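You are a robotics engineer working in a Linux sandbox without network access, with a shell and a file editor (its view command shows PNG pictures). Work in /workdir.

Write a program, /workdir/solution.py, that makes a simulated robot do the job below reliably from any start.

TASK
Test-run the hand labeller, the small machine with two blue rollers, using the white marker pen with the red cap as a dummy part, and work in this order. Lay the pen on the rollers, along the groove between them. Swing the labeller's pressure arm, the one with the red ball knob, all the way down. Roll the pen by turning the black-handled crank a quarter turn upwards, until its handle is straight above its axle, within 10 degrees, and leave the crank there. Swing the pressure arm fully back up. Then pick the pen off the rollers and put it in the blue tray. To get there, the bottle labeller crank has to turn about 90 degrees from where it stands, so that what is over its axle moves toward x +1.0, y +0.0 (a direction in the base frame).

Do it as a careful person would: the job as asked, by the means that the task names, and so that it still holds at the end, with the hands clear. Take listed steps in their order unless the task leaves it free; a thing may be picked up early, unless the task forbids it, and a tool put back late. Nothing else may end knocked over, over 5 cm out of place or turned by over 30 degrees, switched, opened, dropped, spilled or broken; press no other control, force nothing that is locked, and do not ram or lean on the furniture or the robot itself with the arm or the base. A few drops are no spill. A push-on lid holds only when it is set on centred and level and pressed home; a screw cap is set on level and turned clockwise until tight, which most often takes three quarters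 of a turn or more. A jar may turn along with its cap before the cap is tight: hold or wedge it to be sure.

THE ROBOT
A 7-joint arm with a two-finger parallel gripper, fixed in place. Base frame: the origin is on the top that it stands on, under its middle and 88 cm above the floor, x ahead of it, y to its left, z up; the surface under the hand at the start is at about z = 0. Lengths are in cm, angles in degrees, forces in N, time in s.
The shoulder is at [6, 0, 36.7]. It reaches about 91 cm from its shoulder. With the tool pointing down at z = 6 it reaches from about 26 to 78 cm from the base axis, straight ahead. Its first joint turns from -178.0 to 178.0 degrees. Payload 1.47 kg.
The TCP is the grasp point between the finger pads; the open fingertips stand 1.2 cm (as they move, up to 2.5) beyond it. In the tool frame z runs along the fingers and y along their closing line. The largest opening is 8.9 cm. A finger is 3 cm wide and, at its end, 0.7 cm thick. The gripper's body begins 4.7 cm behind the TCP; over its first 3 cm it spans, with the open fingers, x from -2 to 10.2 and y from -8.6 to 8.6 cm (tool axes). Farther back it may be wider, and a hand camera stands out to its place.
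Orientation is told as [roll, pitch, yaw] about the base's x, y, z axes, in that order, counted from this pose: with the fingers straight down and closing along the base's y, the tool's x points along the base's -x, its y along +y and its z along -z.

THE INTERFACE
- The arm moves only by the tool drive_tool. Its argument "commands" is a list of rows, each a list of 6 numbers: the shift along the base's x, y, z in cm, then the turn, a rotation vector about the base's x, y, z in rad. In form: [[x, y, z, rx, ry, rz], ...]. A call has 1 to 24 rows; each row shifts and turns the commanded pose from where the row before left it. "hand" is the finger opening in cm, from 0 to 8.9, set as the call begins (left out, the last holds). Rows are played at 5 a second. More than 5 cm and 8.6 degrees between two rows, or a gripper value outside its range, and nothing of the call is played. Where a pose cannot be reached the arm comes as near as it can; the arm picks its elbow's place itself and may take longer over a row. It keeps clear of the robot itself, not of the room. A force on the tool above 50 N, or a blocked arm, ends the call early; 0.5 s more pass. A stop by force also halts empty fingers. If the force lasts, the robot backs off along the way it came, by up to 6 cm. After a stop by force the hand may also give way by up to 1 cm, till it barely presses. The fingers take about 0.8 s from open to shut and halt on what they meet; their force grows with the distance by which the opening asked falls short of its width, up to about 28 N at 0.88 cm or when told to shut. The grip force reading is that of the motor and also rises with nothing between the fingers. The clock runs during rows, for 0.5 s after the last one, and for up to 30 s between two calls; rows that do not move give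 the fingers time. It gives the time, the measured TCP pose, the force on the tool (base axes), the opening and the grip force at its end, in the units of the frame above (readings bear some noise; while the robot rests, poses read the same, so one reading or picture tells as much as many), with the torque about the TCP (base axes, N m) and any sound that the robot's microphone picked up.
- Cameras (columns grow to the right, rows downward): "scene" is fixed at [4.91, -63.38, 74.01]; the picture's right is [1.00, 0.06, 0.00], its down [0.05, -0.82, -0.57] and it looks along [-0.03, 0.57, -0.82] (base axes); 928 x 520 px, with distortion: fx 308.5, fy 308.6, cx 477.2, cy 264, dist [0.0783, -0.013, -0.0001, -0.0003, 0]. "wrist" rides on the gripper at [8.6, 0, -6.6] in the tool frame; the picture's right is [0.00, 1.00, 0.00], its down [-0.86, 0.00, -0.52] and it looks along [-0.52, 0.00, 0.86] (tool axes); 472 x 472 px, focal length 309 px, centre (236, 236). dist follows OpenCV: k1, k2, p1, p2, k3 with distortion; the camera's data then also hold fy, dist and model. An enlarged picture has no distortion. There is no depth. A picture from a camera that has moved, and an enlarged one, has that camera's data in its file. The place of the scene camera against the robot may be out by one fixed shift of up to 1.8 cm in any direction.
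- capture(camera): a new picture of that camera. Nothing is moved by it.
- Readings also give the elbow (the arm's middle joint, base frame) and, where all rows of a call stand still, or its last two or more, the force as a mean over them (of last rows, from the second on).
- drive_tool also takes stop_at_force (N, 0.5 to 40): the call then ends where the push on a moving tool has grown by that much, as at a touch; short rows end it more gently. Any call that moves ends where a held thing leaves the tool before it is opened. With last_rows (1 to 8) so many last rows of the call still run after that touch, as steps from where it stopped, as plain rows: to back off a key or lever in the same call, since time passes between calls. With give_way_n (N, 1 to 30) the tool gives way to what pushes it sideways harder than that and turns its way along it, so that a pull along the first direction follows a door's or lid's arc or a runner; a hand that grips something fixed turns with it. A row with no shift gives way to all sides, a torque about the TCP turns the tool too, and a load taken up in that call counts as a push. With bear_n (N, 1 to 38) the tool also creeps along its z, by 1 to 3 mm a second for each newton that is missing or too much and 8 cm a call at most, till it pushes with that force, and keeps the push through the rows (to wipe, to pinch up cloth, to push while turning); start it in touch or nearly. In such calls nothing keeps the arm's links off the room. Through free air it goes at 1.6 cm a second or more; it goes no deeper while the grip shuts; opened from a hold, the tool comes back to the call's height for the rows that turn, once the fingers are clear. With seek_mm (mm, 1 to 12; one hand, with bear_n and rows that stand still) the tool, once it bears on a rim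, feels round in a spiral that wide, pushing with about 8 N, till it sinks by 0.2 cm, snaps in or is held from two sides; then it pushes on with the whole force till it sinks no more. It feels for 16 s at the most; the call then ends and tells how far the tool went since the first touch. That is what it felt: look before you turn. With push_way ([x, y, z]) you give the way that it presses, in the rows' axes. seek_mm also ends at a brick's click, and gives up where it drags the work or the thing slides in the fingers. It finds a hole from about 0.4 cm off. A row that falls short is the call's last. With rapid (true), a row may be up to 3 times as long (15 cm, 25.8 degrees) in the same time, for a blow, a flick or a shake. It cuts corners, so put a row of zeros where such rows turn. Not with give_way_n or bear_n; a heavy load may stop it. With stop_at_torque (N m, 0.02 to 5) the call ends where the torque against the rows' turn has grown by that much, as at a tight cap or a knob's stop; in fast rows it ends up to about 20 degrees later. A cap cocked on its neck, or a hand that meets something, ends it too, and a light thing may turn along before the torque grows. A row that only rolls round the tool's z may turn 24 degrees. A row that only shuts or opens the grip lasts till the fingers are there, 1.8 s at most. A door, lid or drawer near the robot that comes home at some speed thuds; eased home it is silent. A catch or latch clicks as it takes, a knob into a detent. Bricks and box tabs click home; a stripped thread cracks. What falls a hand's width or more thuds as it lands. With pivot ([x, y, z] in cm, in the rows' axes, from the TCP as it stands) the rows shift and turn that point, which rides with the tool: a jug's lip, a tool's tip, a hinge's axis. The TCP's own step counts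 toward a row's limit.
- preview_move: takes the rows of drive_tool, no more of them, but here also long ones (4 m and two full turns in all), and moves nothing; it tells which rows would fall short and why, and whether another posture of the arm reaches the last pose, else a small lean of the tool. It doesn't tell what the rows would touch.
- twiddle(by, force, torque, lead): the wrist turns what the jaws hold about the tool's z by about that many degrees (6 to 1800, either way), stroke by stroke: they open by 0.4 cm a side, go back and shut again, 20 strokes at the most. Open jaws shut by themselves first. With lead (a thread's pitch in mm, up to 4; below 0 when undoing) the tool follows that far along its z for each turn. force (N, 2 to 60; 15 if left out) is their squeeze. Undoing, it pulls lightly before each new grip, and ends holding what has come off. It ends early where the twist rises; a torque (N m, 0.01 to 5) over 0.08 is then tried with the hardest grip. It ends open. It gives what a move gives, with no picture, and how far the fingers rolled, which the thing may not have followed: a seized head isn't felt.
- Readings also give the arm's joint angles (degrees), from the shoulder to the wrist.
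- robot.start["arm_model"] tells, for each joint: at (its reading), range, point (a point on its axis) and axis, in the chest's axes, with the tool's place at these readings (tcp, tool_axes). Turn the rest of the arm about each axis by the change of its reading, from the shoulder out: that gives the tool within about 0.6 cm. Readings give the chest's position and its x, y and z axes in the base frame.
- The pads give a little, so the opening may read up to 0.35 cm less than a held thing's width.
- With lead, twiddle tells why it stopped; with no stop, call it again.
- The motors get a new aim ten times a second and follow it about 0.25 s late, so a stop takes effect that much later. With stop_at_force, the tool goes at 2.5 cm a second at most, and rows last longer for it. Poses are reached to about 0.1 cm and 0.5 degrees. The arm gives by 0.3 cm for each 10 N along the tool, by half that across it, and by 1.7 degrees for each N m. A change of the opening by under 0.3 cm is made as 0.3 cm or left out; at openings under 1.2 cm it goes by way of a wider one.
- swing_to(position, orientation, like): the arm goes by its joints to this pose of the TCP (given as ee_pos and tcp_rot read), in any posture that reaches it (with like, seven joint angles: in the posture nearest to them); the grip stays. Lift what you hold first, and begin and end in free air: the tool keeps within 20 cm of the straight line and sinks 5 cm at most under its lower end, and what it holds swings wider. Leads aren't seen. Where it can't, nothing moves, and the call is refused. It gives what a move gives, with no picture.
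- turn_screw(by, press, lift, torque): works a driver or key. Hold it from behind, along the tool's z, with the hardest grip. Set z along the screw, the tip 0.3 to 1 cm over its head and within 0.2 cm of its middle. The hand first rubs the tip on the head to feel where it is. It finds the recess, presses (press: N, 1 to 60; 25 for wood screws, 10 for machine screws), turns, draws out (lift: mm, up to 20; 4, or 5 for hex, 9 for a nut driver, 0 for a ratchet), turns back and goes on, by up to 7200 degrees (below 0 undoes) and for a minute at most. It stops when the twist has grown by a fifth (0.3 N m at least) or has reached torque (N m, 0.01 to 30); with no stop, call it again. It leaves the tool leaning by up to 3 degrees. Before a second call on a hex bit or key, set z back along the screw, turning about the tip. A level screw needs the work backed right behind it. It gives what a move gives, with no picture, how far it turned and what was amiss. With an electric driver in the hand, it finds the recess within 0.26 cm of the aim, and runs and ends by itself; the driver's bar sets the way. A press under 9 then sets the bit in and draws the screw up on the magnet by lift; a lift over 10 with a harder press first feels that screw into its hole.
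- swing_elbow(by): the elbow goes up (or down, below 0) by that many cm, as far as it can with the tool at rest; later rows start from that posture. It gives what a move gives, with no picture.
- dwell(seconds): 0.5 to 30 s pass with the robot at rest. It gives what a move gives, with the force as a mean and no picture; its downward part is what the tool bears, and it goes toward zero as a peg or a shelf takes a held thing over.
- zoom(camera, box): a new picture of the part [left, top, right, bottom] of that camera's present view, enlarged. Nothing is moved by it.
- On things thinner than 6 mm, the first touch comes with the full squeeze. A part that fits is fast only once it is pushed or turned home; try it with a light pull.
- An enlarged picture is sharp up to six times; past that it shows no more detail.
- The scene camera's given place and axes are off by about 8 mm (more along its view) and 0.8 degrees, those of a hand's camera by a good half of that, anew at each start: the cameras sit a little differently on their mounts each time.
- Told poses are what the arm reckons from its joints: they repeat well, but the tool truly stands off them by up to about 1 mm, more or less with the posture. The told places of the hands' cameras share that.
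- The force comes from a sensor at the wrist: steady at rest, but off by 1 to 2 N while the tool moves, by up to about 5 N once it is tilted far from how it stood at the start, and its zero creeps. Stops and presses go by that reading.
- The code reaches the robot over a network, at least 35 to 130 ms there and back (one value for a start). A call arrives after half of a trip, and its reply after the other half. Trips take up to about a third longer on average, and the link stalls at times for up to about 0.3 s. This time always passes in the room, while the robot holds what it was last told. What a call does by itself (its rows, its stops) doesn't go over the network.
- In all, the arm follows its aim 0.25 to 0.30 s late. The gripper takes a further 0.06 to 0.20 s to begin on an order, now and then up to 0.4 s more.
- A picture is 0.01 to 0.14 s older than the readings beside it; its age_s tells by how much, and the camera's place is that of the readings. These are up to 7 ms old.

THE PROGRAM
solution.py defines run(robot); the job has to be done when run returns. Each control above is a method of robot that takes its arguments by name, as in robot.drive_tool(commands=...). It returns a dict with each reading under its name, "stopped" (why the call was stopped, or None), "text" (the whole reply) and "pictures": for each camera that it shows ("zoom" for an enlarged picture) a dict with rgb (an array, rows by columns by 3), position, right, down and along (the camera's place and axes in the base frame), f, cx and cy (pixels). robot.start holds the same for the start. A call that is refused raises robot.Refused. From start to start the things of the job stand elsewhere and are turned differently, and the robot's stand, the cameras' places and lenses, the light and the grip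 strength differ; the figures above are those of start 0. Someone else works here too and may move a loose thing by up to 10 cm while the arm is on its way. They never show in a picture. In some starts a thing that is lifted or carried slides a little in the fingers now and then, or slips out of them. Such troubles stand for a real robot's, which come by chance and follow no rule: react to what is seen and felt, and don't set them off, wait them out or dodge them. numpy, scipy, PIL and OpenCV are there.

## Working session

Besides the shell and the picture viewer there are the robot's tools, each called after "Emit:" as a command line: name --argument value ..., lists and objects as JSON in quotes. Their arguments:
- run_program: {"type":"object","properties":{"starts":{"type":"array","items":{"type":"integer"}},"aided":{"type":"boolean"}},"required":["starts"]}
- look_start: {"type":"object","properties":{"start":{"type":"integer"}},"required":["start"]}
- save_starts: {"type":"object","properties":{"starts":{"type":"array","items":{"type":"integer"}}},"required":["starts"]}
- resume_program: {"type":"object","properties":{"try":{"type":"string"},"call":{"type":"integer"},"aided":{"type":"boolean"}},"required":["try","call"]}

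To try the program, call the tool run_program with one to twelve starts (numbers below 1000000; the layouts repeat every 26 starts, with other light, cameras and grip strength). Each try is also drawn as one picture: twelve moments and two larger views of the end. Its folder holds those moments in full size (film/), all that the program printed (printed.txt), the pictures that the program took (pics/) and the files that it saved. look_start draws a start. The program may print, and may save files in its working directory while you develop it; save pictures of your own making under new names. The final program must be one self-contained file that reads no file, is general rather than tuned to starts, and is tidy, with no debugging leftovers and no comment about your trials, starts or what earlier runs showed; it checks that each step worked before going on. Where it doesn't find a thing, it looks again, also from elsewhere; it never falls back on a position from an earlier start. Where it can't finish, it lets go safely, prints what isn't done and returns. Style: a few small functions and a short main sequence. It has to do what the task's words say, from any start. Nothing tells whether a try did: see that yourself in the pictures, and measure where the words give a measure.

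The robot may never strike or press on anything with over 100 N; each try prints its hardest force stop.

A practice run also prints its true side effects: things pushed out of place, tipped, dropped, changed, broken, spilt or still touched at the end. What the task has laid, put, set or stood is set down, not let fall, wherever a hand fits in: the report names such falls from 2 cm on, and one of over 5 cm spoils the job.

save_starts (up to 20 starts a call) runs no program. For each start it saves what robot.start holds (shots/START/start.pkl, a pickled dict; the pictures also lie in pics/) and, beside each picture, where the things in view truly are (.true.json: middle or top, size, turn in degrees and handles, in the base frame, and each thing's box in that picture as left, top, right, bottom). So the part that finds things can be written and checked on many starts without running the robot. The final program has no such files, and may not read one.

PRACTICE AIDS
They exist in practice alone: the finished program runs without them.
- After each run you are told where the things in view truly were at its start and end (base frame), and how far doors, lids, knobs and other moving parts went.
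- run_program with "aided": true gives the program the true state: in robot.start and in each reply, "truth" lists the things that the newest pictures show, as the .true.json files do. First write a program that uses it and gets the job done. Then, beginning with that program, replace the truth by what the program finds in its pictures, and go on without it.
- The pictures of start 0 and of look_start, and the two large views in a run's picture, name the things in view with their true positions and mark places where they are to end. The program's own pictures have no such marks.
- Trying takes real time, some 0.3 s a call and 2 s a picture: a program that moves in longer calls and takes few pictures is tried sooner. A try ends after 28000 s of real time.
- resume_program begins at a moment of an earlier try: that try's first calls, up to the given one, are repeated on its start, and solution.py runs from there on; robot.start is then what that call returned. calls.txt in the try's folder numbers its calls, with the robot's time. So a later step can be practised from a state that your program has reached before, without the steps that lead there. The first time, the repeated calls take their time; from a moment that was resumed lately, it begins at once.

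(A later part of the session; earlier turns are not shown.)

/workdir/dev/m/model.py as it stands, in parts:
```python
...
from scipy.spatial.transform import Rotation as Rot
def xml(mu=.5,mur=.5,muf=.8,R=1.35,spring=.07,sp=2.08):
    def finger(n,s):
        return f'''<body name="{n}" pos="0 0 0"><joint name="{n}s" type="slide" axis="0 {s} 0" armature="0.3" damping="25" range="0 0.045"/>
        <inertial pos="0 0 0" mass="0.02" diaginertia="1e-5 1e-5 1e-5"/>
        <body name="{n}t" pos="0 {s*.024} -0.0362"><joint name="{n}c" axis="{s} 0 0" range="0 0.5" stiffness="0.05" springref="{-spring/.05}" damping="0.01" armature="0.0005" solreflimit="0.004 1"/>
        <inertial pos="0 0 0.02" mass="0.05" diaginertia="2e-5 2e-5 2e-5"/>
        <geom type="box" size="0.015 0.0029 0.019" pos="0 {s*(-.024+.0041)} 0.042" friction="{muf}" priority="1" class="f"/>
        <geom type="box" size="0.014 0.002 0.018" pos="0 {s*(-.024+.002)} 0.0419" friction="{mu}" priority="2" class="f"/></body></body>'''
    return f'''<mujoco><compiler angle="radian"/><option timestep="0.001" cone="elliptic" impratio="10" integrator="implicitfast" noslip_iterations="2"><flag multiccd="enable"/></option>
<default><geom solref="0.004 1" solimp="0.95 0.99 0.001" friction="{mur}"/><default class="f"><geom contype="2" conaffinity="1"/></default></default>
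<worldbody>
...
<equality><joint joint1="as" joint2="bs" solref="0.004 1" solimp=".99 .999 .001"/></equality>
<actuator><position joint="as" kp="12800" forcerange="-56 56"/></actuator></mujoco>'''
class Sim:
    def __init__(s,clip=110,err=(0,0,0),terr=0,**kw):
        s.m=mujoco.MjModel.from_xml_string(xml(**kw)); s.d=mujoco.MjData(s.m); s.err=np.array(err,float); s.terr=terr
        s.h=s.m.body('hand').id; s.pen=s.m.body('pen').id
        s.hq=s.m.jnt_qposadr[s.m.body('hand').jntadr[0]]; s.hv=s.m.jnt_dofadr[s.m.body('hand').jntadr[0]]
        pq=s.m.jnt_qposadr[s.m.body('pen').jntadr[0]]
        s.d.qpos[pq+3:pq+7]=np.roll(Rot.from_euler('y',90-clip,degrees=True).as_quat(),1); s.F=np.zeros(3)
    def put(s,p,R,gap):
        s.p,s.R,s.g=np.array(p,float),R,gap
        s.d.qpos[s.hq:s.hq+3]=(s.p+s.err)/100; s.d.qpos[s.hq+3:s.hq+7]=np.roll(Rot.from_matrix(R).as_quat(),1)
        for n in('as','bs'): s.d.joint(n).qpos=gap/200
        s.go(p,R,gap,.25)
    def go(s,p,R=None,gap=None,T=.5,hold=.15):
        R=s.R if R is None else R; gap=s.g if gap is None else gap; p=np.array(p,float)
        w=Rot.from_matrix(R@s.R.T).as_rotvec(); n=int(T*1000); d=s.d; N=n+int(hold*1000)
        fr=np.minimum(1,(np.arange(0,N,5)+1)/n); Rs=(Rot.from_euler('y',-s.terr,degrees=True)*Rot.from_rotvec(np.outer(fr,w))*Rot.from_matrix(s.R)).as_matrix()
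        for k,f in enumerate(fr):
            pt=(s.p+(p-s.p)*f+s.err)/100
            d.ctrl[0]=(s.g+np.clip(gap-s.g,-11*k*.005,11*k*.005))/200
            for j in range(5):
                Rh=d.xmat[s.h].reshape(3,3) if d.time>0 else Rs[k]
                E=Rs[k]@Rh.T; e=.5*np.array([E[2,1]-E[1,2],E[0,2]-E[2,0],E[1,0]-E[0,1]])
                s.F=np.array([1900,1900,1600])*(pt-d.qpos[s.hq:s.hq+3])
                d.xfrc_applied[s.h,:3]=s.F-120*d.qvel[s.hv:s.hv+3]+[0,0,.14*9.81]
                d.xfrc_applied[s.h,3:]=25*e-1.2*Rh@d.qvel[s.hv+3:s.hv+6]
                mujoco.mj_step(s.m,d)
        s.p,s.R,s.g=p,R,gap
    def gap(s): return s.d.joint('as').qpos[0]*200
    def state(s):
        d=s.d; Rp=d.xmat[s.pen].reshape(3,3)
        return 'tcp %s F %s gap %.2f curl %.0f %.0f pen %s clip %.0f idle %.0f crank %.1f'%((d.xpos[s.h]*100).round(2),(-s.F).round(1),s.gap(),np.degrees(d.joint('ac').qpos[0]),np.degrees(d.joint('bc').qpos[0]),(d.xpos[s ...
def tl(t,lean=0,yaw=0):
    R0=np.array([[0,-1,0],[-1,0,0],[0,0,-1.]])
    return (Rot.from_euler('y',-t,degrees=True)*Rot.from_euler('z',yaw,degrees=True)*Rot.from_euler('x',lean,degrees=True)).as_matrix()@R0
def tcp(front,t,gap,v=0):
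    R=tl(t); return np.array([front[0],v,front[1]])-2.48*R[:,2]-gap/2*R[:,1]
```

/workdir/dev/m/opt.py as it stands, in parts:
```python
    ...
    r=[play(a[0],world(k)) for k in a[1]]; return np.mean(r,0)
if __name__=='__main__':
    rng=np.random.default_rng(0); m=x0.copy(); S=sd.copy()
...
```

```bash
cd /workdir/dev/m && python3 - <<'EOF'
s=open('model.py').read()
s=s.replace("def __init__(s,clip=110,err=(0,0,0),terr=0,**kw):","def __init__(s,clip=110,err=(0,0,0),terr=0,soft=1,sv=1,**kw):\n        s.K=100*np.linalg.inv(C*soft*np.outer([1,sv,1],[1,sv,1])); s.chrome=0")
s=s.replace("class Sim:","C=np.array([[.065,.012,.033],[.012,.06,-.016],[.033,-.016,.077]])\nclass Sim:")
s=s.replace("s.F=np.array([1900,1900,1600])*(pt-d.qpos[s.hq:s.hq+3])","s.F=s.K@(pt-d.qpos[s.hq:s.hq+3])")
s=s.replace("25*e-1.2*Rh@d.qvel[s.hv+3:s.hv+6]","25*e-1.2*Rh@d.qvel[s.hv+3:s.hv+6]+[0,.014*s.F[0]-.005*-s.F[2],0]")
s=s.replace("    def gap(s)","""    def meas(s): return s.d.xpos[s.h]*100-s.err
    def touch(s):
        return sum(1 for c in s.d.contact if c.geom1==3 or c.geom2==3)>0
    def gap(s)""")
s=s.replace("R=1.35,spring=.07,sp=2.08","R=1.3,spring=.07,sp=2.04").replace('kp="12800"','kp="9500"')
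open('model.py','w').write(s)
EOF
cat > cal.py <<'EOF'
from model import *
for kw in (dict(),dict(spring=.05,muf=1,mur=.7)):
  print(kw)
  print('run016 real: pre .21,9.57 idle-13 | push .37,9.5 0 | .42,9.48 '); s=Sim(**kw); s.put([.1,0,10.6],tl(0),2.03)
  s.go([.1,0,9.2]); print(s.state())
  for i in range(2): s.go(s.p+[.45,0,0],T=.4); print(s.state())
  print('run017 real: .49,9.71 1| .62,9.68 6.6| .67,9.65 11.6| .76,9.6 16.5| .84,9.56 27'); s=Sim(**kw); s.put([.4,0,10.6],tl(2.5),2.97); print(s.state())
  s.go([.4,0,9.4]); print(s.state())
  for i in range(4): s.go(s.p+[.2,0,0],T=.2); print(s.state())
  print('run018 real: .36,9.71 1| .49,9.67 -2| .58,9.69 -8| .81,9.69 -10'); s=Sim(**kw); s.put([.25,0,10.6],tl(3.5),2.45)
  s.go([.25,0,9.4]); print(s.state())
  for i in range(3): s.go(s.p+[.4,0,0],T=.4); print(s.state())
EOF
python3 cal.py
```

```text
{}
run016 real: pre .21,9.57 idle-13 | push .37,9.5 0 | .42,9.48 
tcp [ 0.36 -0.05  9.68] F [0.8 0.6 6.1] gap 2.05 curl -0 2 pen [-0.   -0.01  6.71] clip 110 idle 0 crank -0.0
tcp [ 0.49 -0.06  9.63] F [-5.6  2.3  8.4] gap 2.13 curl -0 4 pen [ 0.01 -0.01  6.69] clip 109 idle -2 crank 0.0
tcp [ 0.54 -0.1   9.59] F [-13.9   4.3  12. ] gap 2.22 curl -0 5 pen [ 0.01 -0.05  6.65] clip 109 idle -4 crank 0.0
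run017 real: .49,9.71 1| .62,9.68 6.6| .67,9.65 11.6| .76,9.6 16.5| .84,9.56 27
tcp [ 0.4 -0.  10.6] F [-0. -0. -0.] gap 2.97 curl -0 -0 pen [-0.   -0.    6.75] clip 113 idle 3 crank -0.0
tcp [ 0.52 -0.05  9.78] F [-1.2  0.9  5.6] gap 2.99 curl -0 -0 pen [-0.   -0.    6.75] clip 113 idle 3 crank 0.0
tcp [ 0.69 -0.08  9.7 ] F [-0.7 -0.   4.1] gap 2.98 curl -0 -0 pen [-0.   -0.    6.75] clip 113 idle 3 crank 0.0
tcp [ 0.77 -0.08  9.66] F [-2.9  0.5  4.8] gap 3.03 curl -0 -0 pen [ 0.01 -0.01  6.73] clip 111 idle 1 crank 0.0
tcp [ 0.84 -0.09  9.64] F [-5.6  1.1  5.7] gap 3.08 curl -0 -0 pen [ 0.01 -0.02  6.69] clip 109 idle -1 crank 0.0
tcp [ 0.89 -0.11  9.63] F [-8.7  1.8  7.1] gap 3.13 curl -0 -0 pen [ 0.01 -0.03  6.67] clip 108 idle -3 crank 0.0
run018 real: .36,9.71 1| .49,9.67 -2| .58,9.69 -8| .81,9.69 -10
tcp [ 0.36 -0.05  9.73] F [-0.7  0.6  4.7] gap 2.46 curl -0 -0 pen [-0.   -0.    6.75] clip 113 idle 3 crank 0.0
tcp [ 0.51 -0.07  9.67] F [-5.7  1.7  6.3] gap 2.54 curl -0 1 pen [ 0.01 -0.01  6.72] clip 111 idle 1 crank 0.0
tcp [ 0.63 -0.1   9.64] F [-11.3   2.8   8.6] gap 2.66 curl -0 2 pen [ 0.01 -0.04  6.67] clip 108 idle -3 crank 0.0
tcp [ 0.76 -0.15  9.64] F [-16.9   3.9  11.1] gap 2.77 curl -0 3 pen [ 0.01 -0.08  6.63] clip 104 idle -7 crank 0.0
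{'spring': 0.05, 'muf': 1, 'mur': 0.7}
run016 real: pre .21,9.57 idle-13 | push .37,9.5 0 | .42,9.48 
tcp [ 0.36 -0.05  9.67] F [1.  0.4 5.8] gap 2.05 curl -0 3 pen [-0.   -0.    6.71] clip 112 idle 2 crank -0.0
tcp [ 0.49 -0.06  9.62] F [-5.5  2.3  8.3] gap 2.13 curl -0 4 pen [ 0.01 -0.01  6.68] clip 111 idle 1 crank 0.0
tcp [ 0.54 -0.1   9.59] F [-13.8   4.3  11.9] gap 2.23 curl -0 5 pen [ 0.01 -0.05  6.65] clip 111 idle -2 crank 0.0
run017 real: .49,9.71 1| .62,9.68 6.6| .67,9.65 11.6| .76,9.6 16.5| .84,9.56 27
tcp [ 0.4 -0.  10.6] F [-0. -0. -0.] gap 2.97 curl -0 -0 pen [-0.   -0.    6.75] clip 115 idle 6 crank 0.0
tcp [ 0.52 -0.05  9.78] F [-1.2  0.9  5.6] gap 2.99 curl -0 -0 pen [-0.   -0.    6.75] clip 115 idle 6 crank 0.0
tcp [ 0.67 -0.07  9.72] F [-1.5  0.4  4.8] gap 3.00 curl -0 -0 pen [-0.   -0.    6.75] clip 115 idle 6 crank 0.0
tcp [ 0.77 -0.08  9.66] F [-3.   0.6  4.9] gap 3.03 curl -0 -0 pen [ 0.   -0.01  6.73] clip 114 idle 5 crank 0.0
tcp [ 0.84 -0.09  9.64] F [-5.6  1.2  5.8] gap 3.08 curl -0 -0 pen [ 0.01 -0.01  6.69] clip 112 idle 2 crank 0.0
tcp [ 0.89 -0.11  9.63] F [-8.8  1.9  7.1] gap 3.13 curl -0 -0 pen [ 0.01 -0.03  6.67] clip 111 idle -0 crank 0.0
run018 real: .36,9.71 1| .49,9.67 -2| .58,9.69 -8| .81,9.69 -10
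tcp [ 0.36 -0.05  9.73] F [-0.8  0.7  4.8] gap 2.46 curl -0 -0 pen [-0.   -0.    6.75] clip 115 idle 6 crank 0.0
tcp [ 0.51 -0.07  9.67] F [-5.5  1.7  6.2] gap 2.54 curl -0 1 pen [ 0.01 -0.01  6.71] clip 113 idle 3 crank 0.0
tcp [ 0.64 -0.1   9.64] F [-11.1   2.8   8.5] gap 2.66 curl -0 2 pen [ 0.01 -0.04  6.66] clip 110 idle -1 crank 0.0
tcp [ 0.77 -0.15  9.63] F [-16.8   3.9  11.1] gap 2.78 curl -0 3 pen [ 0.01 -0.08  6.63] clip 106 idle -4 crank 0.0
```

```bash
cd /workdir/dev/m && python3 - <<'EOF'
s=open('model.py').read()
s=s.replace("R=1.3,spring=.07,sp=2.04","R=1.35,spring=.07,sp=2.1,th=.58,L=2.48,inset=.11,kc=.05,ho=2.4,tc=.004,roll=0")
a=s.index('        <body name="{n}t"'); b=s.index("    return f'''<mujoco>")
s=s[:a]+'''        <body name="{n}t" pos="0 {s*ho/100} {L/100-.061}"><joint name="{n}c" axis="{s} 0 0" range="0 0.5" stiffness="{kc}" springref="{-spring/kc}" damping="0.01" armature="0.0005" solreflimit="0.004 1"/>
        <inertial pos="0 0 0.02" mass="0.05" diaginertia="2e-5 2e-5 2e-5"/>
        <geom type="box" size="0.015 {(th-.12)/200} 0.019" pos="0 {s*(-ho+(th+.12)/2)/100} 0.042" friction="{muf}" priority="1" class="f"/>
        <geom type="box" size="0.014 0.002 0.018" pos="0 {s*(-ho/100+.002)} {.043-inset/100}" friction="{mu}" priority="2" class="f"/></body></body>\'\'\'
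'''+s[b:]
s=s.replace('<default><geom solref="0.004 1"','<default><geom solref="{tc} 1"')
open('model.py','w').write(s)
EOF
cat > fit.py <<'EOF'
from model import *
import multiprocessing as mp, sys
def T(f,t,g): return tuple(tcp(f,t,g)[[0,2]])
# (cmd u, cmd z, tilt, gap) -> (u,z,gap,idle,clip)
D={'016':((.1,10.6,0,2.03),[((.1,9.2,0,2.03),(.21,9.57,2.07,-12.8,0)),((.4,9.2,0,2.03),(.28,9.54,2.18,-13.7,-1)),((.7,9.2,0,2.03),(.37,9.5,2.28,-13.6,-2)),((1.0,9.2,0,2.03),(.42,9.48,2.31,-13.2,-3)),((.41,9.95,0,2.03),(.45,10.01,2.01,10.5,-5))]),
'017':((.4,10.6,2.5,2.97),[((.4,9.4,2.5,2.97),(.49,9.71,2.96,1.1,1)),((.6,9.4,2.5,2.97),(.62,9.68,2.99,6.6,5)),((.8,9.4,2.5,2.97),(.67,9.65,3.03,11.6,9)),((1,9.4,2.5,2.97),(.76,9.6,3.13,16.5,14)),((1.2,9.4,2.5,2.97),(.84,9.56,3.16,26.8,22))]),
'018':((.25,10.6,3.5,2.45),[((.25,9.4,3.5,2.45),(.36,9.71,2.45,1.4,0)),((.65,9.4,3.5,2.45),(.49,9.67,2.55,-1.7,-4)),((1.05,9.4,3.5,2.45),(.58,9.69,2.65,-7.8,-11)),((1.45,9.4,3.5,2.45),(.81,9.69,2.86,-9.7,-15))]),
'019':(T((-1,8.1),2,3)+(2,2.97),[(T((-1,6.75),2,3)+(2,2.97),(.64,9.68,2.96,8.5,8)),(T((-.8,6.75),2,3)+(2,2.97),(.69,9.63,3.03,13.9,11)),(T((-.6,6.75),2,3)+(2,2.97),(.78,9.61,3.13,18.7,15)),(T((-.4,6.75),2,3)+(2,2.97),(.83,9.57,3.2,25,20)),(T((-.2,6.75),2,3)+(2,2.97),(.85,9.57,3.2,26.1,21)),(T((-.2,6.85),5,3)+(5,2.97),(.68,9.6,3.13,26.7,23)),(T((-.15,7),8,3)+(8,2.97),(.58,9.71,3.09,27.5,22)),(T((-.1,7.15),11,3)+(11,2.97),(.54,9.96,3.09,32.2,18))]),
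'021':(T((-1,8),1.5,2.6)+(1.5,2.62),[(T((-1.15,6.4),1.5,2.6)+(1.5,2.62),(.45,9.57,2.65,-7.6,2)),(T((-.1,6.4),1.5,2.6)+(1.5,2.62),(.64,9.45,2.96,-9,3))])}
names='th R sp L inset spring kc ho mu mur muf tc'.split()
x0=np.array([.58,1.35,2.1,2.46,.11,.06,.05,2.4,.52,.6,.8,.004]); sd=np.array([.07,.03,.03,.04,.04,.02,.03,.5,.04,.15,.2,.0006])
lo=np.array([.35,1.25,2.0,2.35,0,.01,.01,1.2,.42,.3,.3,.0025]); hi=np.array([.72,1.42,2.15,2.55,.2,.2,.3,4,.65,1.2,1.5,.008])
def cost(x,log=False):
    kw=dict(zip(names,x)); c=0
    for n,(st,rows) in D.items():
        s=Sim(**kw); s.put([st[0],0,st[1]],tl(st[2]),st[3])
        def ang():
            Rp=s.d.xmat[s.pen].reshape(3,3); return np.degrees([s.d.joint('idle').qpos[0],np.arctan2(Rp[2,2],Rp[0,2])])
        a0=ang(); z0=s.d.xpos[s.pen][2]*100
        if log: print(n,'z0',z0)
        c+=((z0-6.79)/.03)**2/3
        for cm,ob in rows:
            s.go([cm[0],0,cm[1]],tl(cm[2]),cm[3],T=.3,hold=.1); p=s.meas(); a=(ang()-a0+180)%360-180
            m=np.array([p[0],p[2],s.gap(),*a]); e=(m-ob)/[.07,.05,.06,4,4]; c+=np.log1p(e**2).sum()
            if log: print('  ',m.round(2),ob,'curl %.0f penz %.2f'%(np.degrees(s.d.joint('bc').qpos[0]),s.d.xpos[s.pen][2]*100))
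    return c+(((x-x0)/sd)**2).sum()*.25
if __name__=='__main__':
    rng=np.random.default_rng(0); m=x0.copy(); S=sd.copy()
    with mp.Pool(2) as P:
        for it in range(16):
            X=np.clip(m+S*rng.standard_normal((48,len(m))),lo,hi); X[0]=m
            r=np.array(P.map(cost,X)); o=np.argsort(r)[:8]
            m=X[o].mean(0); S=.7*S+.3*X[o].std(0)*1.2
            if it%3==0: print(it,r[0].round(1),r[o].mean().round(1),m.round(3).tolist(),flush=True)
    print(dict(zip(names,m.round(4).tolist()))); cost(m,True)
EOF
OMP_NUM_THREADS=1 timeout 570 python3 fit.py
```

```text
0 130.3 108.1 [0.588, 1.353, 2.079, 2.428, 0.109, 0.062, 0.039, 2.235, 0.526, 0.584, 0.742, 0.004]
3 92.8 95.0 [0.456, 1.338, 2.063, 2.436, 0.114, 0.058, 0.041, 1.994, 0.559, 0.557, 0.904, 0.004]
6 87.0 89.0 [0.412, 1.337, 2.066, 2.459, 0.142, 0.068, 0.033, 2.237, 0.579, 0.491, 1.014, 0.005]
9 86.1 88.1 [0.378, 1.348, 2.07, 2.443, 0.136, 0.074, 0.033, 2.265, 0.557, 0.544, 0.925, 0.005]
12 83.3 86.3 [0.374, 1.347, 2.073, 2.448, 0.106, 0.077, 0.031, 2.334, 0.593, 0.52, 0.936, 0.005]
15 81.8 83.5 [0.373, 1.34, 2.068, 2.454, 0.106, 0.074, 0.041, 2.382, 0.559, 0.502, 0.942, 0.005]
{'th': 0.3734, 'R': 1.3395, 'sp': 2.0678, 'L': 2.4536, 'inset': 0.1065, 'spring': 0.0736, 'kc': 0.0413, 'ho': 2.382, 'mu': 0.5588, 'mur': 0.5017, 'muf': 0.9416, 'tc': 0.0052}
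016 z0 6.78998361517225
   [ 0.29  9.58  2.04 -7.7  -6.  ] (0.21, 9.57, 2.07, -12.8, 0) curl 2 penz 6.70
   [ 0.41  9.55  2.09 -7.48 -6.1 ] (0.28, 9.54, 2.18, -13.7, -1) curl 3 penz 6.70
   [ 0.46  9.52  2.16 -7.67 -5.56] (0.37, 9.5, 2.28, -13.6, -2) curl 4 penz 6.69
   [ 0.5   9.49  2.22 -9.04 -5.33] (0.42, 9.48, 2.31, -13.2, -3) curl 5 penz 6.67
   [ 0.38  9.92  2.03 10.6   2.67] (0.45, 10.01, 2.01, 10.5, -5) curl -0 penz 6.79
017 z0 6.78998361517225
   [0.55 9.7  2.99 0.78 0.51] (0.49, 9.71, 2.96, 1.1, 1) curl -0 penz 6.79
   [0.69 9.67 3.01 7.49 7.11] (0.62, 9.68, 2.99, 6.6, 5) curl -0 penz 6.81
   [ 0.76  9.65  3.07 11.15 10.01] (0.67, 9.65, 3.03, 11.6, 9) curl -0 penz 6.84
   [ 0.82  9.62  3.14 14.87 13.29] (0.76, 9.6, 3.13, 16.5, 14) curl -0 penz 6.87
   [ 0.88  9.59  3.21 19.   17.29] (0.84, 9.56, 3.16, 26.8, 22) curl -0 penz 6.90
018 z0 6.78998361517225
   [ 0.37  9.69  2.46 -0.42  0.39] (0.36, 9.71, 2.45, 1.4, 0) curl -0 penz 6.78
   [ 0.5   9.64  2.54 -2.98 -1.28] (0.49, 9.67, 2.55, -1.7, -4) curl 2 penz 6.74
   [ 0.62  9.61  2.65 -6.78 -4.11] (0.58, 9.69, 2.65, -7.8, -11) curl 3 penz 6.69
   [  0.75   9.6    2.77 -11.    -8.41] (0.81, 9.69, 2.86, -9.7, -15) curl 4 penz 6.64
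019 z0 6.78998361517225
   [0.63 9.7  3.   3.48 2.88] (0.64, 9.68, 2.96, 8.5, 8) curl -0 penz 6.79
   [0.75 9.67 3.04 9.26 7.81] (0.69, 9.63, 3.03, 13.9, 11) curl -0 penz 6.82
   [ 0.81  9.65  3.1  12.86 10.81] (0.78, 9.61, 3.13, 18.7, 15) curl -0 penz 6.85
   [ 0.86  9.62  3.17 16.57 14.35] (0.83, 9.57, 3.2, 25, 20) curl -0 penz 6.87
   [ 0.89  9.58  3.25 19.96 18.57] (0.85, 9.57, 3.2, 26.1, 21) curl -0 penz 6.88
   [ 0.71  9.56  3.17 14.3  17.24] (0.68, 9.6, 3.13, 26.7, 23) curl -0 penz 6.78
   [ 0.56  9.62  3.14  9.04 13.19] (0.58, 9.71, 3.09, 27.5, 22) curl -0 penz 6.72
   [ 0.51  9.84  3.11 -0.81 -1.05] (0.54, 9.96, 3.09, 32.2, 18) curl -0 penz 6.71
021 z0 6.78998361517225
   [ 0.47  9.6   2.66 -8.42 -6.5 ] (0.45, 9.57, 2.65, -7.6, 2) curl 4 penz 6.69
   [ 0.74  9.48  2.86 -9.94 -5.9 ] (0.64, 9.45, 2.96, -9, 3) curl 7 penz 6.65
```

```bash
cd /workdir; ls; ls dev dev/m; cat dev/base.py; cat dev/g.py
```

```text
dev
pics
runs
shots
solution.py
start0
tab.py
dev:
base.py
crop.py
g.py
geo.py
m
mos.py
t1.py
t2.py

dev/m:
cal.py
fit.py
model.py
opt.py
import numpy as np, cv2, pickle
from scipy.spatial.transform import Rotation as Rot
DOWN = np.diag([-1.0, 1.0, -1.0])
def pose_of(r):
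    return np.array(r['ee_pos'],float), Rot.from_euler('xyz', r['tcp_rot'], degrees=True).as_matrix() @ DOWN
def rpy(R): return Rot.from_matrix(R @ DOWN).as_euler('xyz', degrees=True)
def ori(roll,pitch,yaw): return Rot.from_euler('xyz',[roll,pitch,yaw],degrees=True).as_matrix()@DOWN
class Arm:
    def __init__(s, robot):
        s.r=robot; s.last=robot.start; s.p,s.R=pose_of(robot.start)
    def go(s,p,R=None,step=4.0,ang=7.5,**kw):
        R=s.R if R is None else R
        p=np.array(p,float); d=p-s.p; w=Rot.from_matrix(R@s.R.T).as_rotvec()
        n=int(max(1,np.ceil(np.linalg.norm(d)/step),np.ceil(np.degrees(np.linalg.norm(w))/ang)))
        row=[float(x) for x in np.r_[d,w]/n]
        while n>0:
            k=min(n,24); n-=k
            s.last=s.r.drive_tool(commands=[row]*k,**kw)
            if s.last['stopped']:
                s.p,s.R=pose_of(s.last); return s.last
            if 'out of reach' in s.last['text']:
                print('SHORT',s.last['ee_pos']); s.p,s.R=pose_of(s.last); return s.last
        s.p,s.R=p,R
        return s.last
def truth(r,name):
    for t in r['truth']:
        if t['name']==name: return t

def proj(p,X):
    d=np.atleast_2d(X)-p['position']; z=d@p['along']
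    return np.stack([p['cx']+p['f']*(d@p['right'])/z,p['cy']+p['f']*(d@p['down'])/z],1)
def brief(r):
    return 't %.1f p %s rot %s F %s T %s gap %.2f gf %.1f stop %s'%(r['time'],r['ee_pos'],r['tcp_rot'],r['ft_force'],r['wrist_torque'],r['finger_gap'],r['finger_force'],(r['stopped'] or '')[:30])
def tool(xdir, lean=0.0):
    """camera side toward xdir (deg), fingers leaning toward that side"""
    a=np.radians(xdir); l=np.radians(lean); h=np.array([np.cos(a),np.sin(a),0]); up=np.array([0,0,1.])
    z=np.sin(l)*h-np.cos(l)*up; x=np.cos(l)*h+np.sin(l)*up
    return np.stack([x,np.cross(z,x),z],1)
def show(robot,tag,names=('marker pen',)):
    r=robot.capture(camera='wrist')
    print(tag,[{k:v for k,v in t.items() if k in('centre','yaw','tilt','now','foot_top_z')} for t in r['truth'] if t['name'] in names])
    return r
def path(a,pts,**kw):
    rows=[]; p=a.p
    for q in pts: rows.append([float(x) for x in np.array(q)-p]+[0,0,0]); p=np.array(q)
    a.last=a.r.drive_tool(commands=rows,**kw)
    if a.last['stopped']: a.p=pose_of(a.last)[0]
    else: a.p=p
    return a.last
def knob(d):
    t=np.radians(d); return np.array([64.2+3.7*np.cos(t)-11*np.sin(t),-40,13.4+3.7*np.sin(t)+11*np.cos(t)])
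def crank(d,v=-14.5):
    t=np.radians(d); return np.array([54.9-4.5*np.cos(t),-40+v,6+4.5*np.sin(t)])
ALL=('marker pen','bottle labeller pressure arm','bottle labeller crank')
def short(r): return 'p %s F %s gap %.2f gf %.0f %s'%(r['ee_pos'],r['ft_force'],r['finger_gap'],r['finger_force'],(r['stopped'] or '')[17:40])
def st(robot,tag,r=None):
    c=robot.capture(camera='wrist'); T={t['name']:t for t in c['truth']}
    p=T.get('marker pen',{}); 
    print(tag,short(r or c),(r or c)['wrist_torque'],(r or c)['tcp_rot'][:2],'| pen',p.get('centre'),p.get('yaw'),p.get('tilt'),'crank',T.get('bottle labeller crank',{}).get('now'),'arm',T.get('bottle labeller pressure arm',{}).get('now'),'idle',T.get('bottle labeller idle roller',{}).get('now'))
def tl(t): return Rot.from_euler('y',-t,degrees=True).as_matrix()@tool(-90)
def tcp(front,t,gap,v=0):
    R=tl(t); return np.array([57+front[0],-40+v,front[1]])-2.48*R[:,2]+gap/2*R[:,1]*np.sign(R[0,1])
def s2(robot,tag,r):
    c=robot.capture(camera='wrist'); T={t['name']:t for t in c['truth']}
    p=T.get('marker pen',{}); P,R=pose_of(r); y=R[:,1]*np.sign(R[0,1]); g=r['finger_gap']
    f=P+2.48*R[:,2]-g/2*y; b=f+g*y
    print('%-6s F(%.2f,%.2f) B(%.2f,%.2f) tilt %.1f F %s gap %.2f gf %.0f | pen'%(tag,f[0]-57,f[2],b[0]-57,b[2],np.degrees(np.arcsin(R[0,2])),r['ft_force'],g,r['finger_force']),p.get('centre'),p.get('yaw'),p.get('tilt'),'cr',T.get('bottle labeller crank',{}).get('now'),'idle',T.get('bottle labeller idle roller',{}).get('now'))
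```

```bash
cd /workdir; cat dev/m/model.py; cat dev/m/opt.py; cat dev/m/fit.py | head -80
```

```text
"""My own rough stand-in for rollers + pen + soft fingers (labeller frame, cm outside, m inside)."""
import numpy as np, mujoco
from scipy.spatial.transform import Rotation as Rot
def xml(mu=.5,mur=.5,muf=.8,R=1.35,spring=.07,sp=2.1,th=.58,L=2.48,inset=.11,kc=.05,ho=2.4,tc=.004,roll=0):
    def finger(n,s):
        return f'''<body name="{n}" pos="0 0 0"><joint name="{n}s" type="slide" axis="0 {s} 0" armature="0.3" damping="25" range="0 0.045"/>
        <inertial pos="0 0 0" mass="0.02" diaginertia="1e-5 1e-5 1e-5"/>
        <body name="{n}t" pos="0 {s*ho/100} {L/100-.061}"><joint name="{n}c" axis="{s} 0 0" range="0 0.5" stiffness="{kc}" springref="{-spring/kc}" damping="0.01" armature="0.0005" solreflimit="0.004 1"/>
        <inertial pos="0 0 0.02" mass="0.05" diaginertia="2e-5 2e-5 2e-5"/>
        <geom type="box" size="0.015 {(th-.12)/200} 0.019" pos="0 {s*(-ho+(th+.12)/2)/100} 0.042" friction="{muf}" priority="1" class="f"/>
        <geom type="box" size="0.014 0.002 0.018" pos="0 {s*(-ho/100+.002)} {.043-inset/100}" friction="{mu}" priority="2" class="f"/></body></body>'''
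    return f'''<mujoco><compiler angle="radian"/><option timestep="0.001" cone="elliptic" impratio="10" integrator="implicitfast" noslip_iterations="2"><flag multiccd="enable"/></option>
<default><geom solref="{tc} 1" solimp="0.95 0.99 0.001" friction="{mur}"/><default class="f"><geom contype="2" conaffinity="1"/></default></default>
<worldbody>
<geom type="box" size="0.0575 0.0035 0.0367" pos="0 0.0735 0.0367"/><geom type="box" size="0.0575 0.0035 0.0367" pos="0 -0.0735 0.0367"/>
<geom type="box" size="0.02 0.045 0.001" pos="0.053 0 0.069" contype="0" conaffinity="2"/>
<geom type="capsule" size="0.013 0.06" pos="0.072 0 0.206" euler="1.5708 0 0" friction=".1"/>
<body pos="{-sp/100} 0 0.06"><joint name="crank" axis="0 1 0" frictionloss="0.135" armature="0.001" damping="0.01" solreffriction="0.004 1" solimpfriction=".99 .999 .001"/><geom type="cylinder" size="{R/100} 0.068" euler="1.5708 0 0" mass=".2"/></body>
<body pos="{sp/100} 0 0.06"><joint name="idle" axis="0 1 0" frictionloss="0.0001" damping="0.0002" armature="0.00002"/><geom type="cylinder" size="{R/100} 0.068" euler="1.5708 0 0" mass=".1"/></body>
<body name="pen" pos="0 0 0.069"><freejoint/><geom type="capsule" size="0.00845" fromto="0 -0.059 0 0 0.02 0" mass=".01"/><geom type="capsule" size="0.0089" fromto="0 0.027 0 0 0.0586 0" mass=".005"/>
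<geom type="box" size="0.00185 0.017 0.0012" pos="0 0.05 0.0098" mass=".0005"/></body>
<body name="hand" gravcomp="1" pos="0 0 0.12"><freejoint/><inertial pos="0 0 0" mass="2" diaginertia=".02 .02 .02"/>
<geom type="cylinder" size="0.0535 0.02" pos="0 0 -0.095" class="f" friction=".1" priority="1"/>
{finger('a',1)}{finger('b',-1)}</body></worldbody>
<equality><joint joint1="as" joint2="bs" solref="0.004 1" solimp=".99 .999 .001"/></equality>
<actuator><position joint="as" kp="9500" forcerange="-56 56"/></actuator></mujoco>'''
C=np.array([[.065,.012,.033],[.012,.06,-.016],[.033,-.016,.077]])
class Sim:
    def __init__(s,clip=110,err=(0,0,0),terr=0,soft=1,sv=1,**kw):
        s.K=100*np.linalg.inv(C*soft*np.outer([1,sv,1],[1,sv,1])); s.chrome=0
        s.m=mujoco.MjModel.from_xml_string(xml(**kw)); s.d=mujoco.MjData(s.m); s.err=np.array(err,float); s.terr=terr
        s.h=s.m.body('hand').id; s.pen=s.m.body('pen').id
        s.hq=s.m.jnt_qposadr[s.m.body('hand').jntadr[0]]; s.hv=s.m.jnt_dofadr[s.m.body('hand').jntadr[0]]
        pq=s.m.jnt_qposadr[s.m.body('pen').jntadr[0]]
        s.d.qpos[pq+3:pq+7]=np.roll(Rot.from_euler('y',90-clip,degrees=True).as_quat(),1); s.F=np.zeros(3)
    def put(s,p,R,gap):
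        s.p,s.R,s.g=np.array(p,float),R,gap
        s.d.qpos[s.hq:s.hq+3]=(s.p+s.err)/100; s.d.qpos[s.hq+3:s.hq+7]=np.roll(Rot.from_matrix(R).as_quat(),1)
        for n in('as','bs'): s.d.joint(n).qpos=gap/200
        s.go(p,R,gap,.25)
    def go(s,p,R=None,gap=None,T=.5,hold=.15):
        R=s.R if R is None else R; gap=s.g if gap is None else gap; p=np.array(p,float)
        w=Rot.from_matrix(R@s.R.T).as_rotvec(); n=int(T*1000); d=s.d; N=n+int(hold*1000)
        fr=np.minimum(1,(np.arange(0,N,5)+1)/n); Rs=(Rot.from_euler('y',-s.terr,degrees=True)*Rot.from_rotvec(np.outer(fr,w))*Rot.from_matrix(s.R)).as_matrix()
        for k,f in enumerate(fr):
            pt=(s.p+(p-s.p)*f+s.err)/100
            d.ctrl[0]=(s.g+np.clip(gap-s.g,-11*k*.005,11*k*.005))/200
            for j in range(5):
                Rh=d.xmat[s.h].reshape(3,3) if d.time>0 else Rs[k]
                E=Rs[k]@Rh.T; e=.5*np.array([E[2,1]-E[1,2],E[0,2]-E[2,0],E[1,0]-E[0,1]])
                s.F=s.K@(pt-d.qpos[s.hq:s.hq+3])
                d.xfrc_applied[s.h,:3]=s.F-120*d.qvel[s.hv:s.hv+3]+[0,0,.14*9.81]
                d.xfrc_applied[s.h,3:]=25*e-1.2*Rh@d.qvel[s.hv+3:s.hv+6]+[0,.014*s.F[0]-.005*-s.F[2],0]
                mujoco.mj_step(s.m,d)
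        s.p,s.R,s.g=p,R,gap
    def meas(s): return s.d.xpos[s.h]*100-s.err
    def touch(s):
        return sum(1 for c in s.d.contact if c.geom1==3 or c.geom2==3)>0
    def gap(s): return s.d.joint('as').qpos[0]*200
    def state(s):
        d=s.d; Rp=d.xmat[s.pen].reshape(3,3)
        return 'tcp %s F %s gap %.2f curl %.0f %.0f pen %s clip %.0f idle %.0f crank %.1f'%((d.xpos[s.h]*100).round(2),(-s.F).round(1),s.gap(),np.degrees(d.joint('ac').qpos[0]),np.degrees(d.joint('bc').qpos[0]),(d.xpos[s.pen]*100).round(2),np.degrees(np.arctan2(Rp[2,2],Rp[0,2])),np.degrees(d.joint('idle').qpos[0]),np.degrees(d.joint('crank').qpos[0]))
def tl(t,lean=0,yaw=0):
    R0=np.array([[0,-1,0],[-1,0,0],[0,0,-1.]])
    return (Rot.from_euler('y',-t,degrees=True)*Rot.from_euler('z',yaw,degrees=True)*Rot.from_euler('x',lean,degrees=True)).as_matrix()@R0
def tcp(front,t,gap,v=0):
    R=tl(t); return np.array([front[0],v,front[1]])-2.48*R[:,2]-gap/2*R[:,1]
from model import *
import sys, multiprocessing as mp
names='g u0 t0 u1 z1 u2 z2 t2 u3 z3 t3 u4 z4 t4'.split()
x0=np.array([2.85,-.8,2.5,-.6,6.9,-.1,6.7,1.5,0,6.9,7,-.1,7.2,8])
sd=np.array([.15,.15,1,.15,.15,.2,.2,1.2,.2,.15,2.5,.2,.12,2.5])
def world(k,scale=1):
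    r=np.random.default_rng(k); U=lambda a,b:r.uniform(a,b)
    return dict(clip=U(70,168),err=(U(-.1,.1)*scale,0,U(-.08,.08)*scale),terr=U(-.6,.6)*scale,mu=U(.42,.6),mur=U(.4,.7),muf=U(.5,1),spring=U(.05,.12),sp=U(2.06,2.1))
def play(x,w,log=False):
    g,u0,t0,u1,z1,u2,z2,t2,u3,z3,t3,u4,z4,t4=x
    s=Sim(**w); s.put(tcp((u0,7.9),t0,g),tl(t0),g); fm=0
    for u,z,t in((u1,z1,t0),(u2,z2,t2),(u3,z3,t3),(u4,z4,t4)):
        s.go(tcp((u,z),t,g),tl(t),T=.4,hold=.05); fm=max(fm,np.linalg.norm(s.F))
        if log: print(s.state())
    zp=s.d.xpos[s.pen][2]*100
    s.go(s.p,gap=0,T=.3,hold=.1)
    if log: print(s.state())
    s.go(s.p+[-.5,0,1.2],T=.3,hold=.1)
    if log: print(s.state())
    ok=s.gap()>1.55
    return ok+min(max(zp-6.75,0),.6)-.02*max(0,fm-18)-.03*abs(np.degrees(s.d.joint('crank').qpos[0])),ok
def ev(a): 
    r=[play(a[0],world(k)) for k in a[1]]; return np.mean(r,0)
if __name__=='__main__':
    rng=np.random.default_rng(0); m=x0.copy(); S=sd.copy()
    with mp.Pool(2) as P:
        for it in range(14):
            X=m+S*rng.standard_normal((40,len(m))); X[0]=m; ks=rng.integers(0,10**6,8)
            r=np.array(P.map(ev,[(x,ks) for x in X])); o=np.argsort(-r[:,0])[:9]
            m=X[o].mean(0); S=.75*S+.25*X[o].std(0)*1.2
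            print(it,r[0].round(2),r[o].mean(0).round(2),m.round(2).tolist(),flush=True)
from model import *
import multiprocessing as mp, sys
def T(f,t,g): return tuple(tcp(f,t,g)[[0,2]])
# (cmd u, cmd z, tilt, gap) -> (u,z,gap,idle,clip)
D={'016':((.1,10.6,0,2.03),[((.1,9.2,0,2.03),(.21,9.57,2.07,-12.8,0)),((.4,9.2,0,2.03),(.28,9.54,2.18,-13.7,-1)),((.7,9.2,0,2.03),(.37,9.5,2.28,-13.6,-2)),((1.0,9.2,0,2.03),(.42,9.48,2.31,-13.2,-3)),((.41,9.95,0,2.03),(.45,10.01,2.01,10.5,-5))]),
'017':((.4,10.6,2.5,2.97),[((.4,9.4,2.5,2.97),(.49,9.71,2.96,1.1,1)),((.6,9.4,2.5,2.97),(.62,9.68,2.99,6.6,5)),((.8,9.4,2.5,2.97),(.67,9.65,3.03,11.6,9)),((1,9.4,2.5,2.97),(.76,9.6,3.13,16.5,14)),((1.2,9.4,2.5,2.97),(.84,9.56,3.16,26.8,22))]),
'018':((.25,10.6,3.5,2.45),[((.25,9.4,3.5,2.45),(.36,9.71,2.45,1.4,0)),((.65,9.4,3.5,2.45),(.49,9.67,2.55,-1.7,-4)),((1.05,9.4,3.5,2.45),(.58,9.69,2.65,-7.8,-11)),((1.45,9.4,3.5,2.45),(.81,9.69,2.86,-9.7,-15))]),
'019':(T((-1,8.1),2,3)+(2,2.97),[(T((-1,6.75),2,3)+(2,2.97),(.64,9.68,2.96,8.5,8)),(T((-.8,6.75),2,3)+(2,2.97),(.69,9.63,3.03,13.9,11)),(T((-.6,6.75),2,3)+(2,2.97),(.78,9.61,3.13,18.7,15)),(T((-.4,6.75),2,3)+(2,2.97),(.83,9.57,3.2,25,20)),(T((-.2,6.75),2,3)+(2,2.97),(.85,9.57,3.2,26.1,21)),(T((-.2,6.85),5,3)+(5,2.97),(.68,9.6,3.13,26.7,23)),(T((-.15,7),8,3)+(8,2.97),(.58,9.71,3.09,27.5,22)),(T((-.1,7.15),11,3)+(11,2.97),(.54,9.96,3.09,32.2,18))]),
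'021':(T((-1,8),1.5,2.6)+(1.5,2.62),[(T((-1.15,6.4),1.5,2.6)+(1.5,2.62),(.45,9.57,2.65,-7.6,2)),(T((-.1,6.4),1.5,2.6)+(1.5,2.62),(.64,9.45,2.96,-9,3))])}
names='th R sp L inset spring kc ho mu mur muf tc'.split()
x0=np.array([.58,1.35,2.1,2.46,.11,.06,.05,2.4,.52,.6,.8,.004]); sd=np.array([.07,.03,.03,.04,.04,.02,.03,.5,.04,.15,.2,.0006])
lo=np.array([.35,1.25,2.0,2.35,0,.01,.01,1.2,.42,.3,.3,.0025]); hi=np.array([.72,1.42,2.15,2.55,.2,.2,.3,4,.65,1.2,1.5,.008])
def cost(x,log=False):
    kw=dict(zip(names,x)); c=0
    for n,(st,rows) in D.items():
        s=Sim(**kw); s.put([st[0],0,st[1]],tl(st[2]),st[3])
        def ang():
            Rp=s.d.xmat[s.pen].reshape(3,3); return np.degrees([s.d.joint('idle').qpos[0],np.arctan2(Rp[2,2],Rp[0,2])])
        a0=ang(); z0=s.d.xpos[s.pen][2]*100
        if log: print(n,'z0',z0)
        c+=((z0-6.79)/.03)**2/3
        for cm,ob in rows:
            s.go([cm[0],0,cm[1]],tl(cm[2]),cm[3],T=.3,hold=.1); p=s.meas(); a=(ang()-a0+180)%360-180
            m=np.array([p[0],p[2],s.gap(),*a]); e=(m-ob)/[.07,.05,.06,4,4]; c+=np.log1p(e**2).sum()
            if log: print('  ',m.round(2),ob,'curl %.0f penz %.2f'%(np.degrees(s.d.joint('bc').qpos[0]),s.d.xpos[s.pen][2]*100))
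    return c+(((x-x0)/sd)**2).sum()*.25
if __name__=='__main__':
    rng=np.random.default_rng(0); m=x0.copy(); S=sd.copy()
    with mp.Pool(2) as P:
        for it in range(16):
            X=np.clip(m+S*rng.standard_normal((48,len(m))),lo,hi); X[0]=m
            r=np.array(P.map(cost,X)); o=np.argsort(r)[:8]
            m=X[o].mean(0); S=.7*S+.3*X[o].std(0)*1.2
            if it%3==0: print(it,r[0].round(1),r[o].mean().round(1),m.round(3).tolist(),flush=True)
    print(dict(zip(names,m.round(4).tolist()))); cost(m,True)
```

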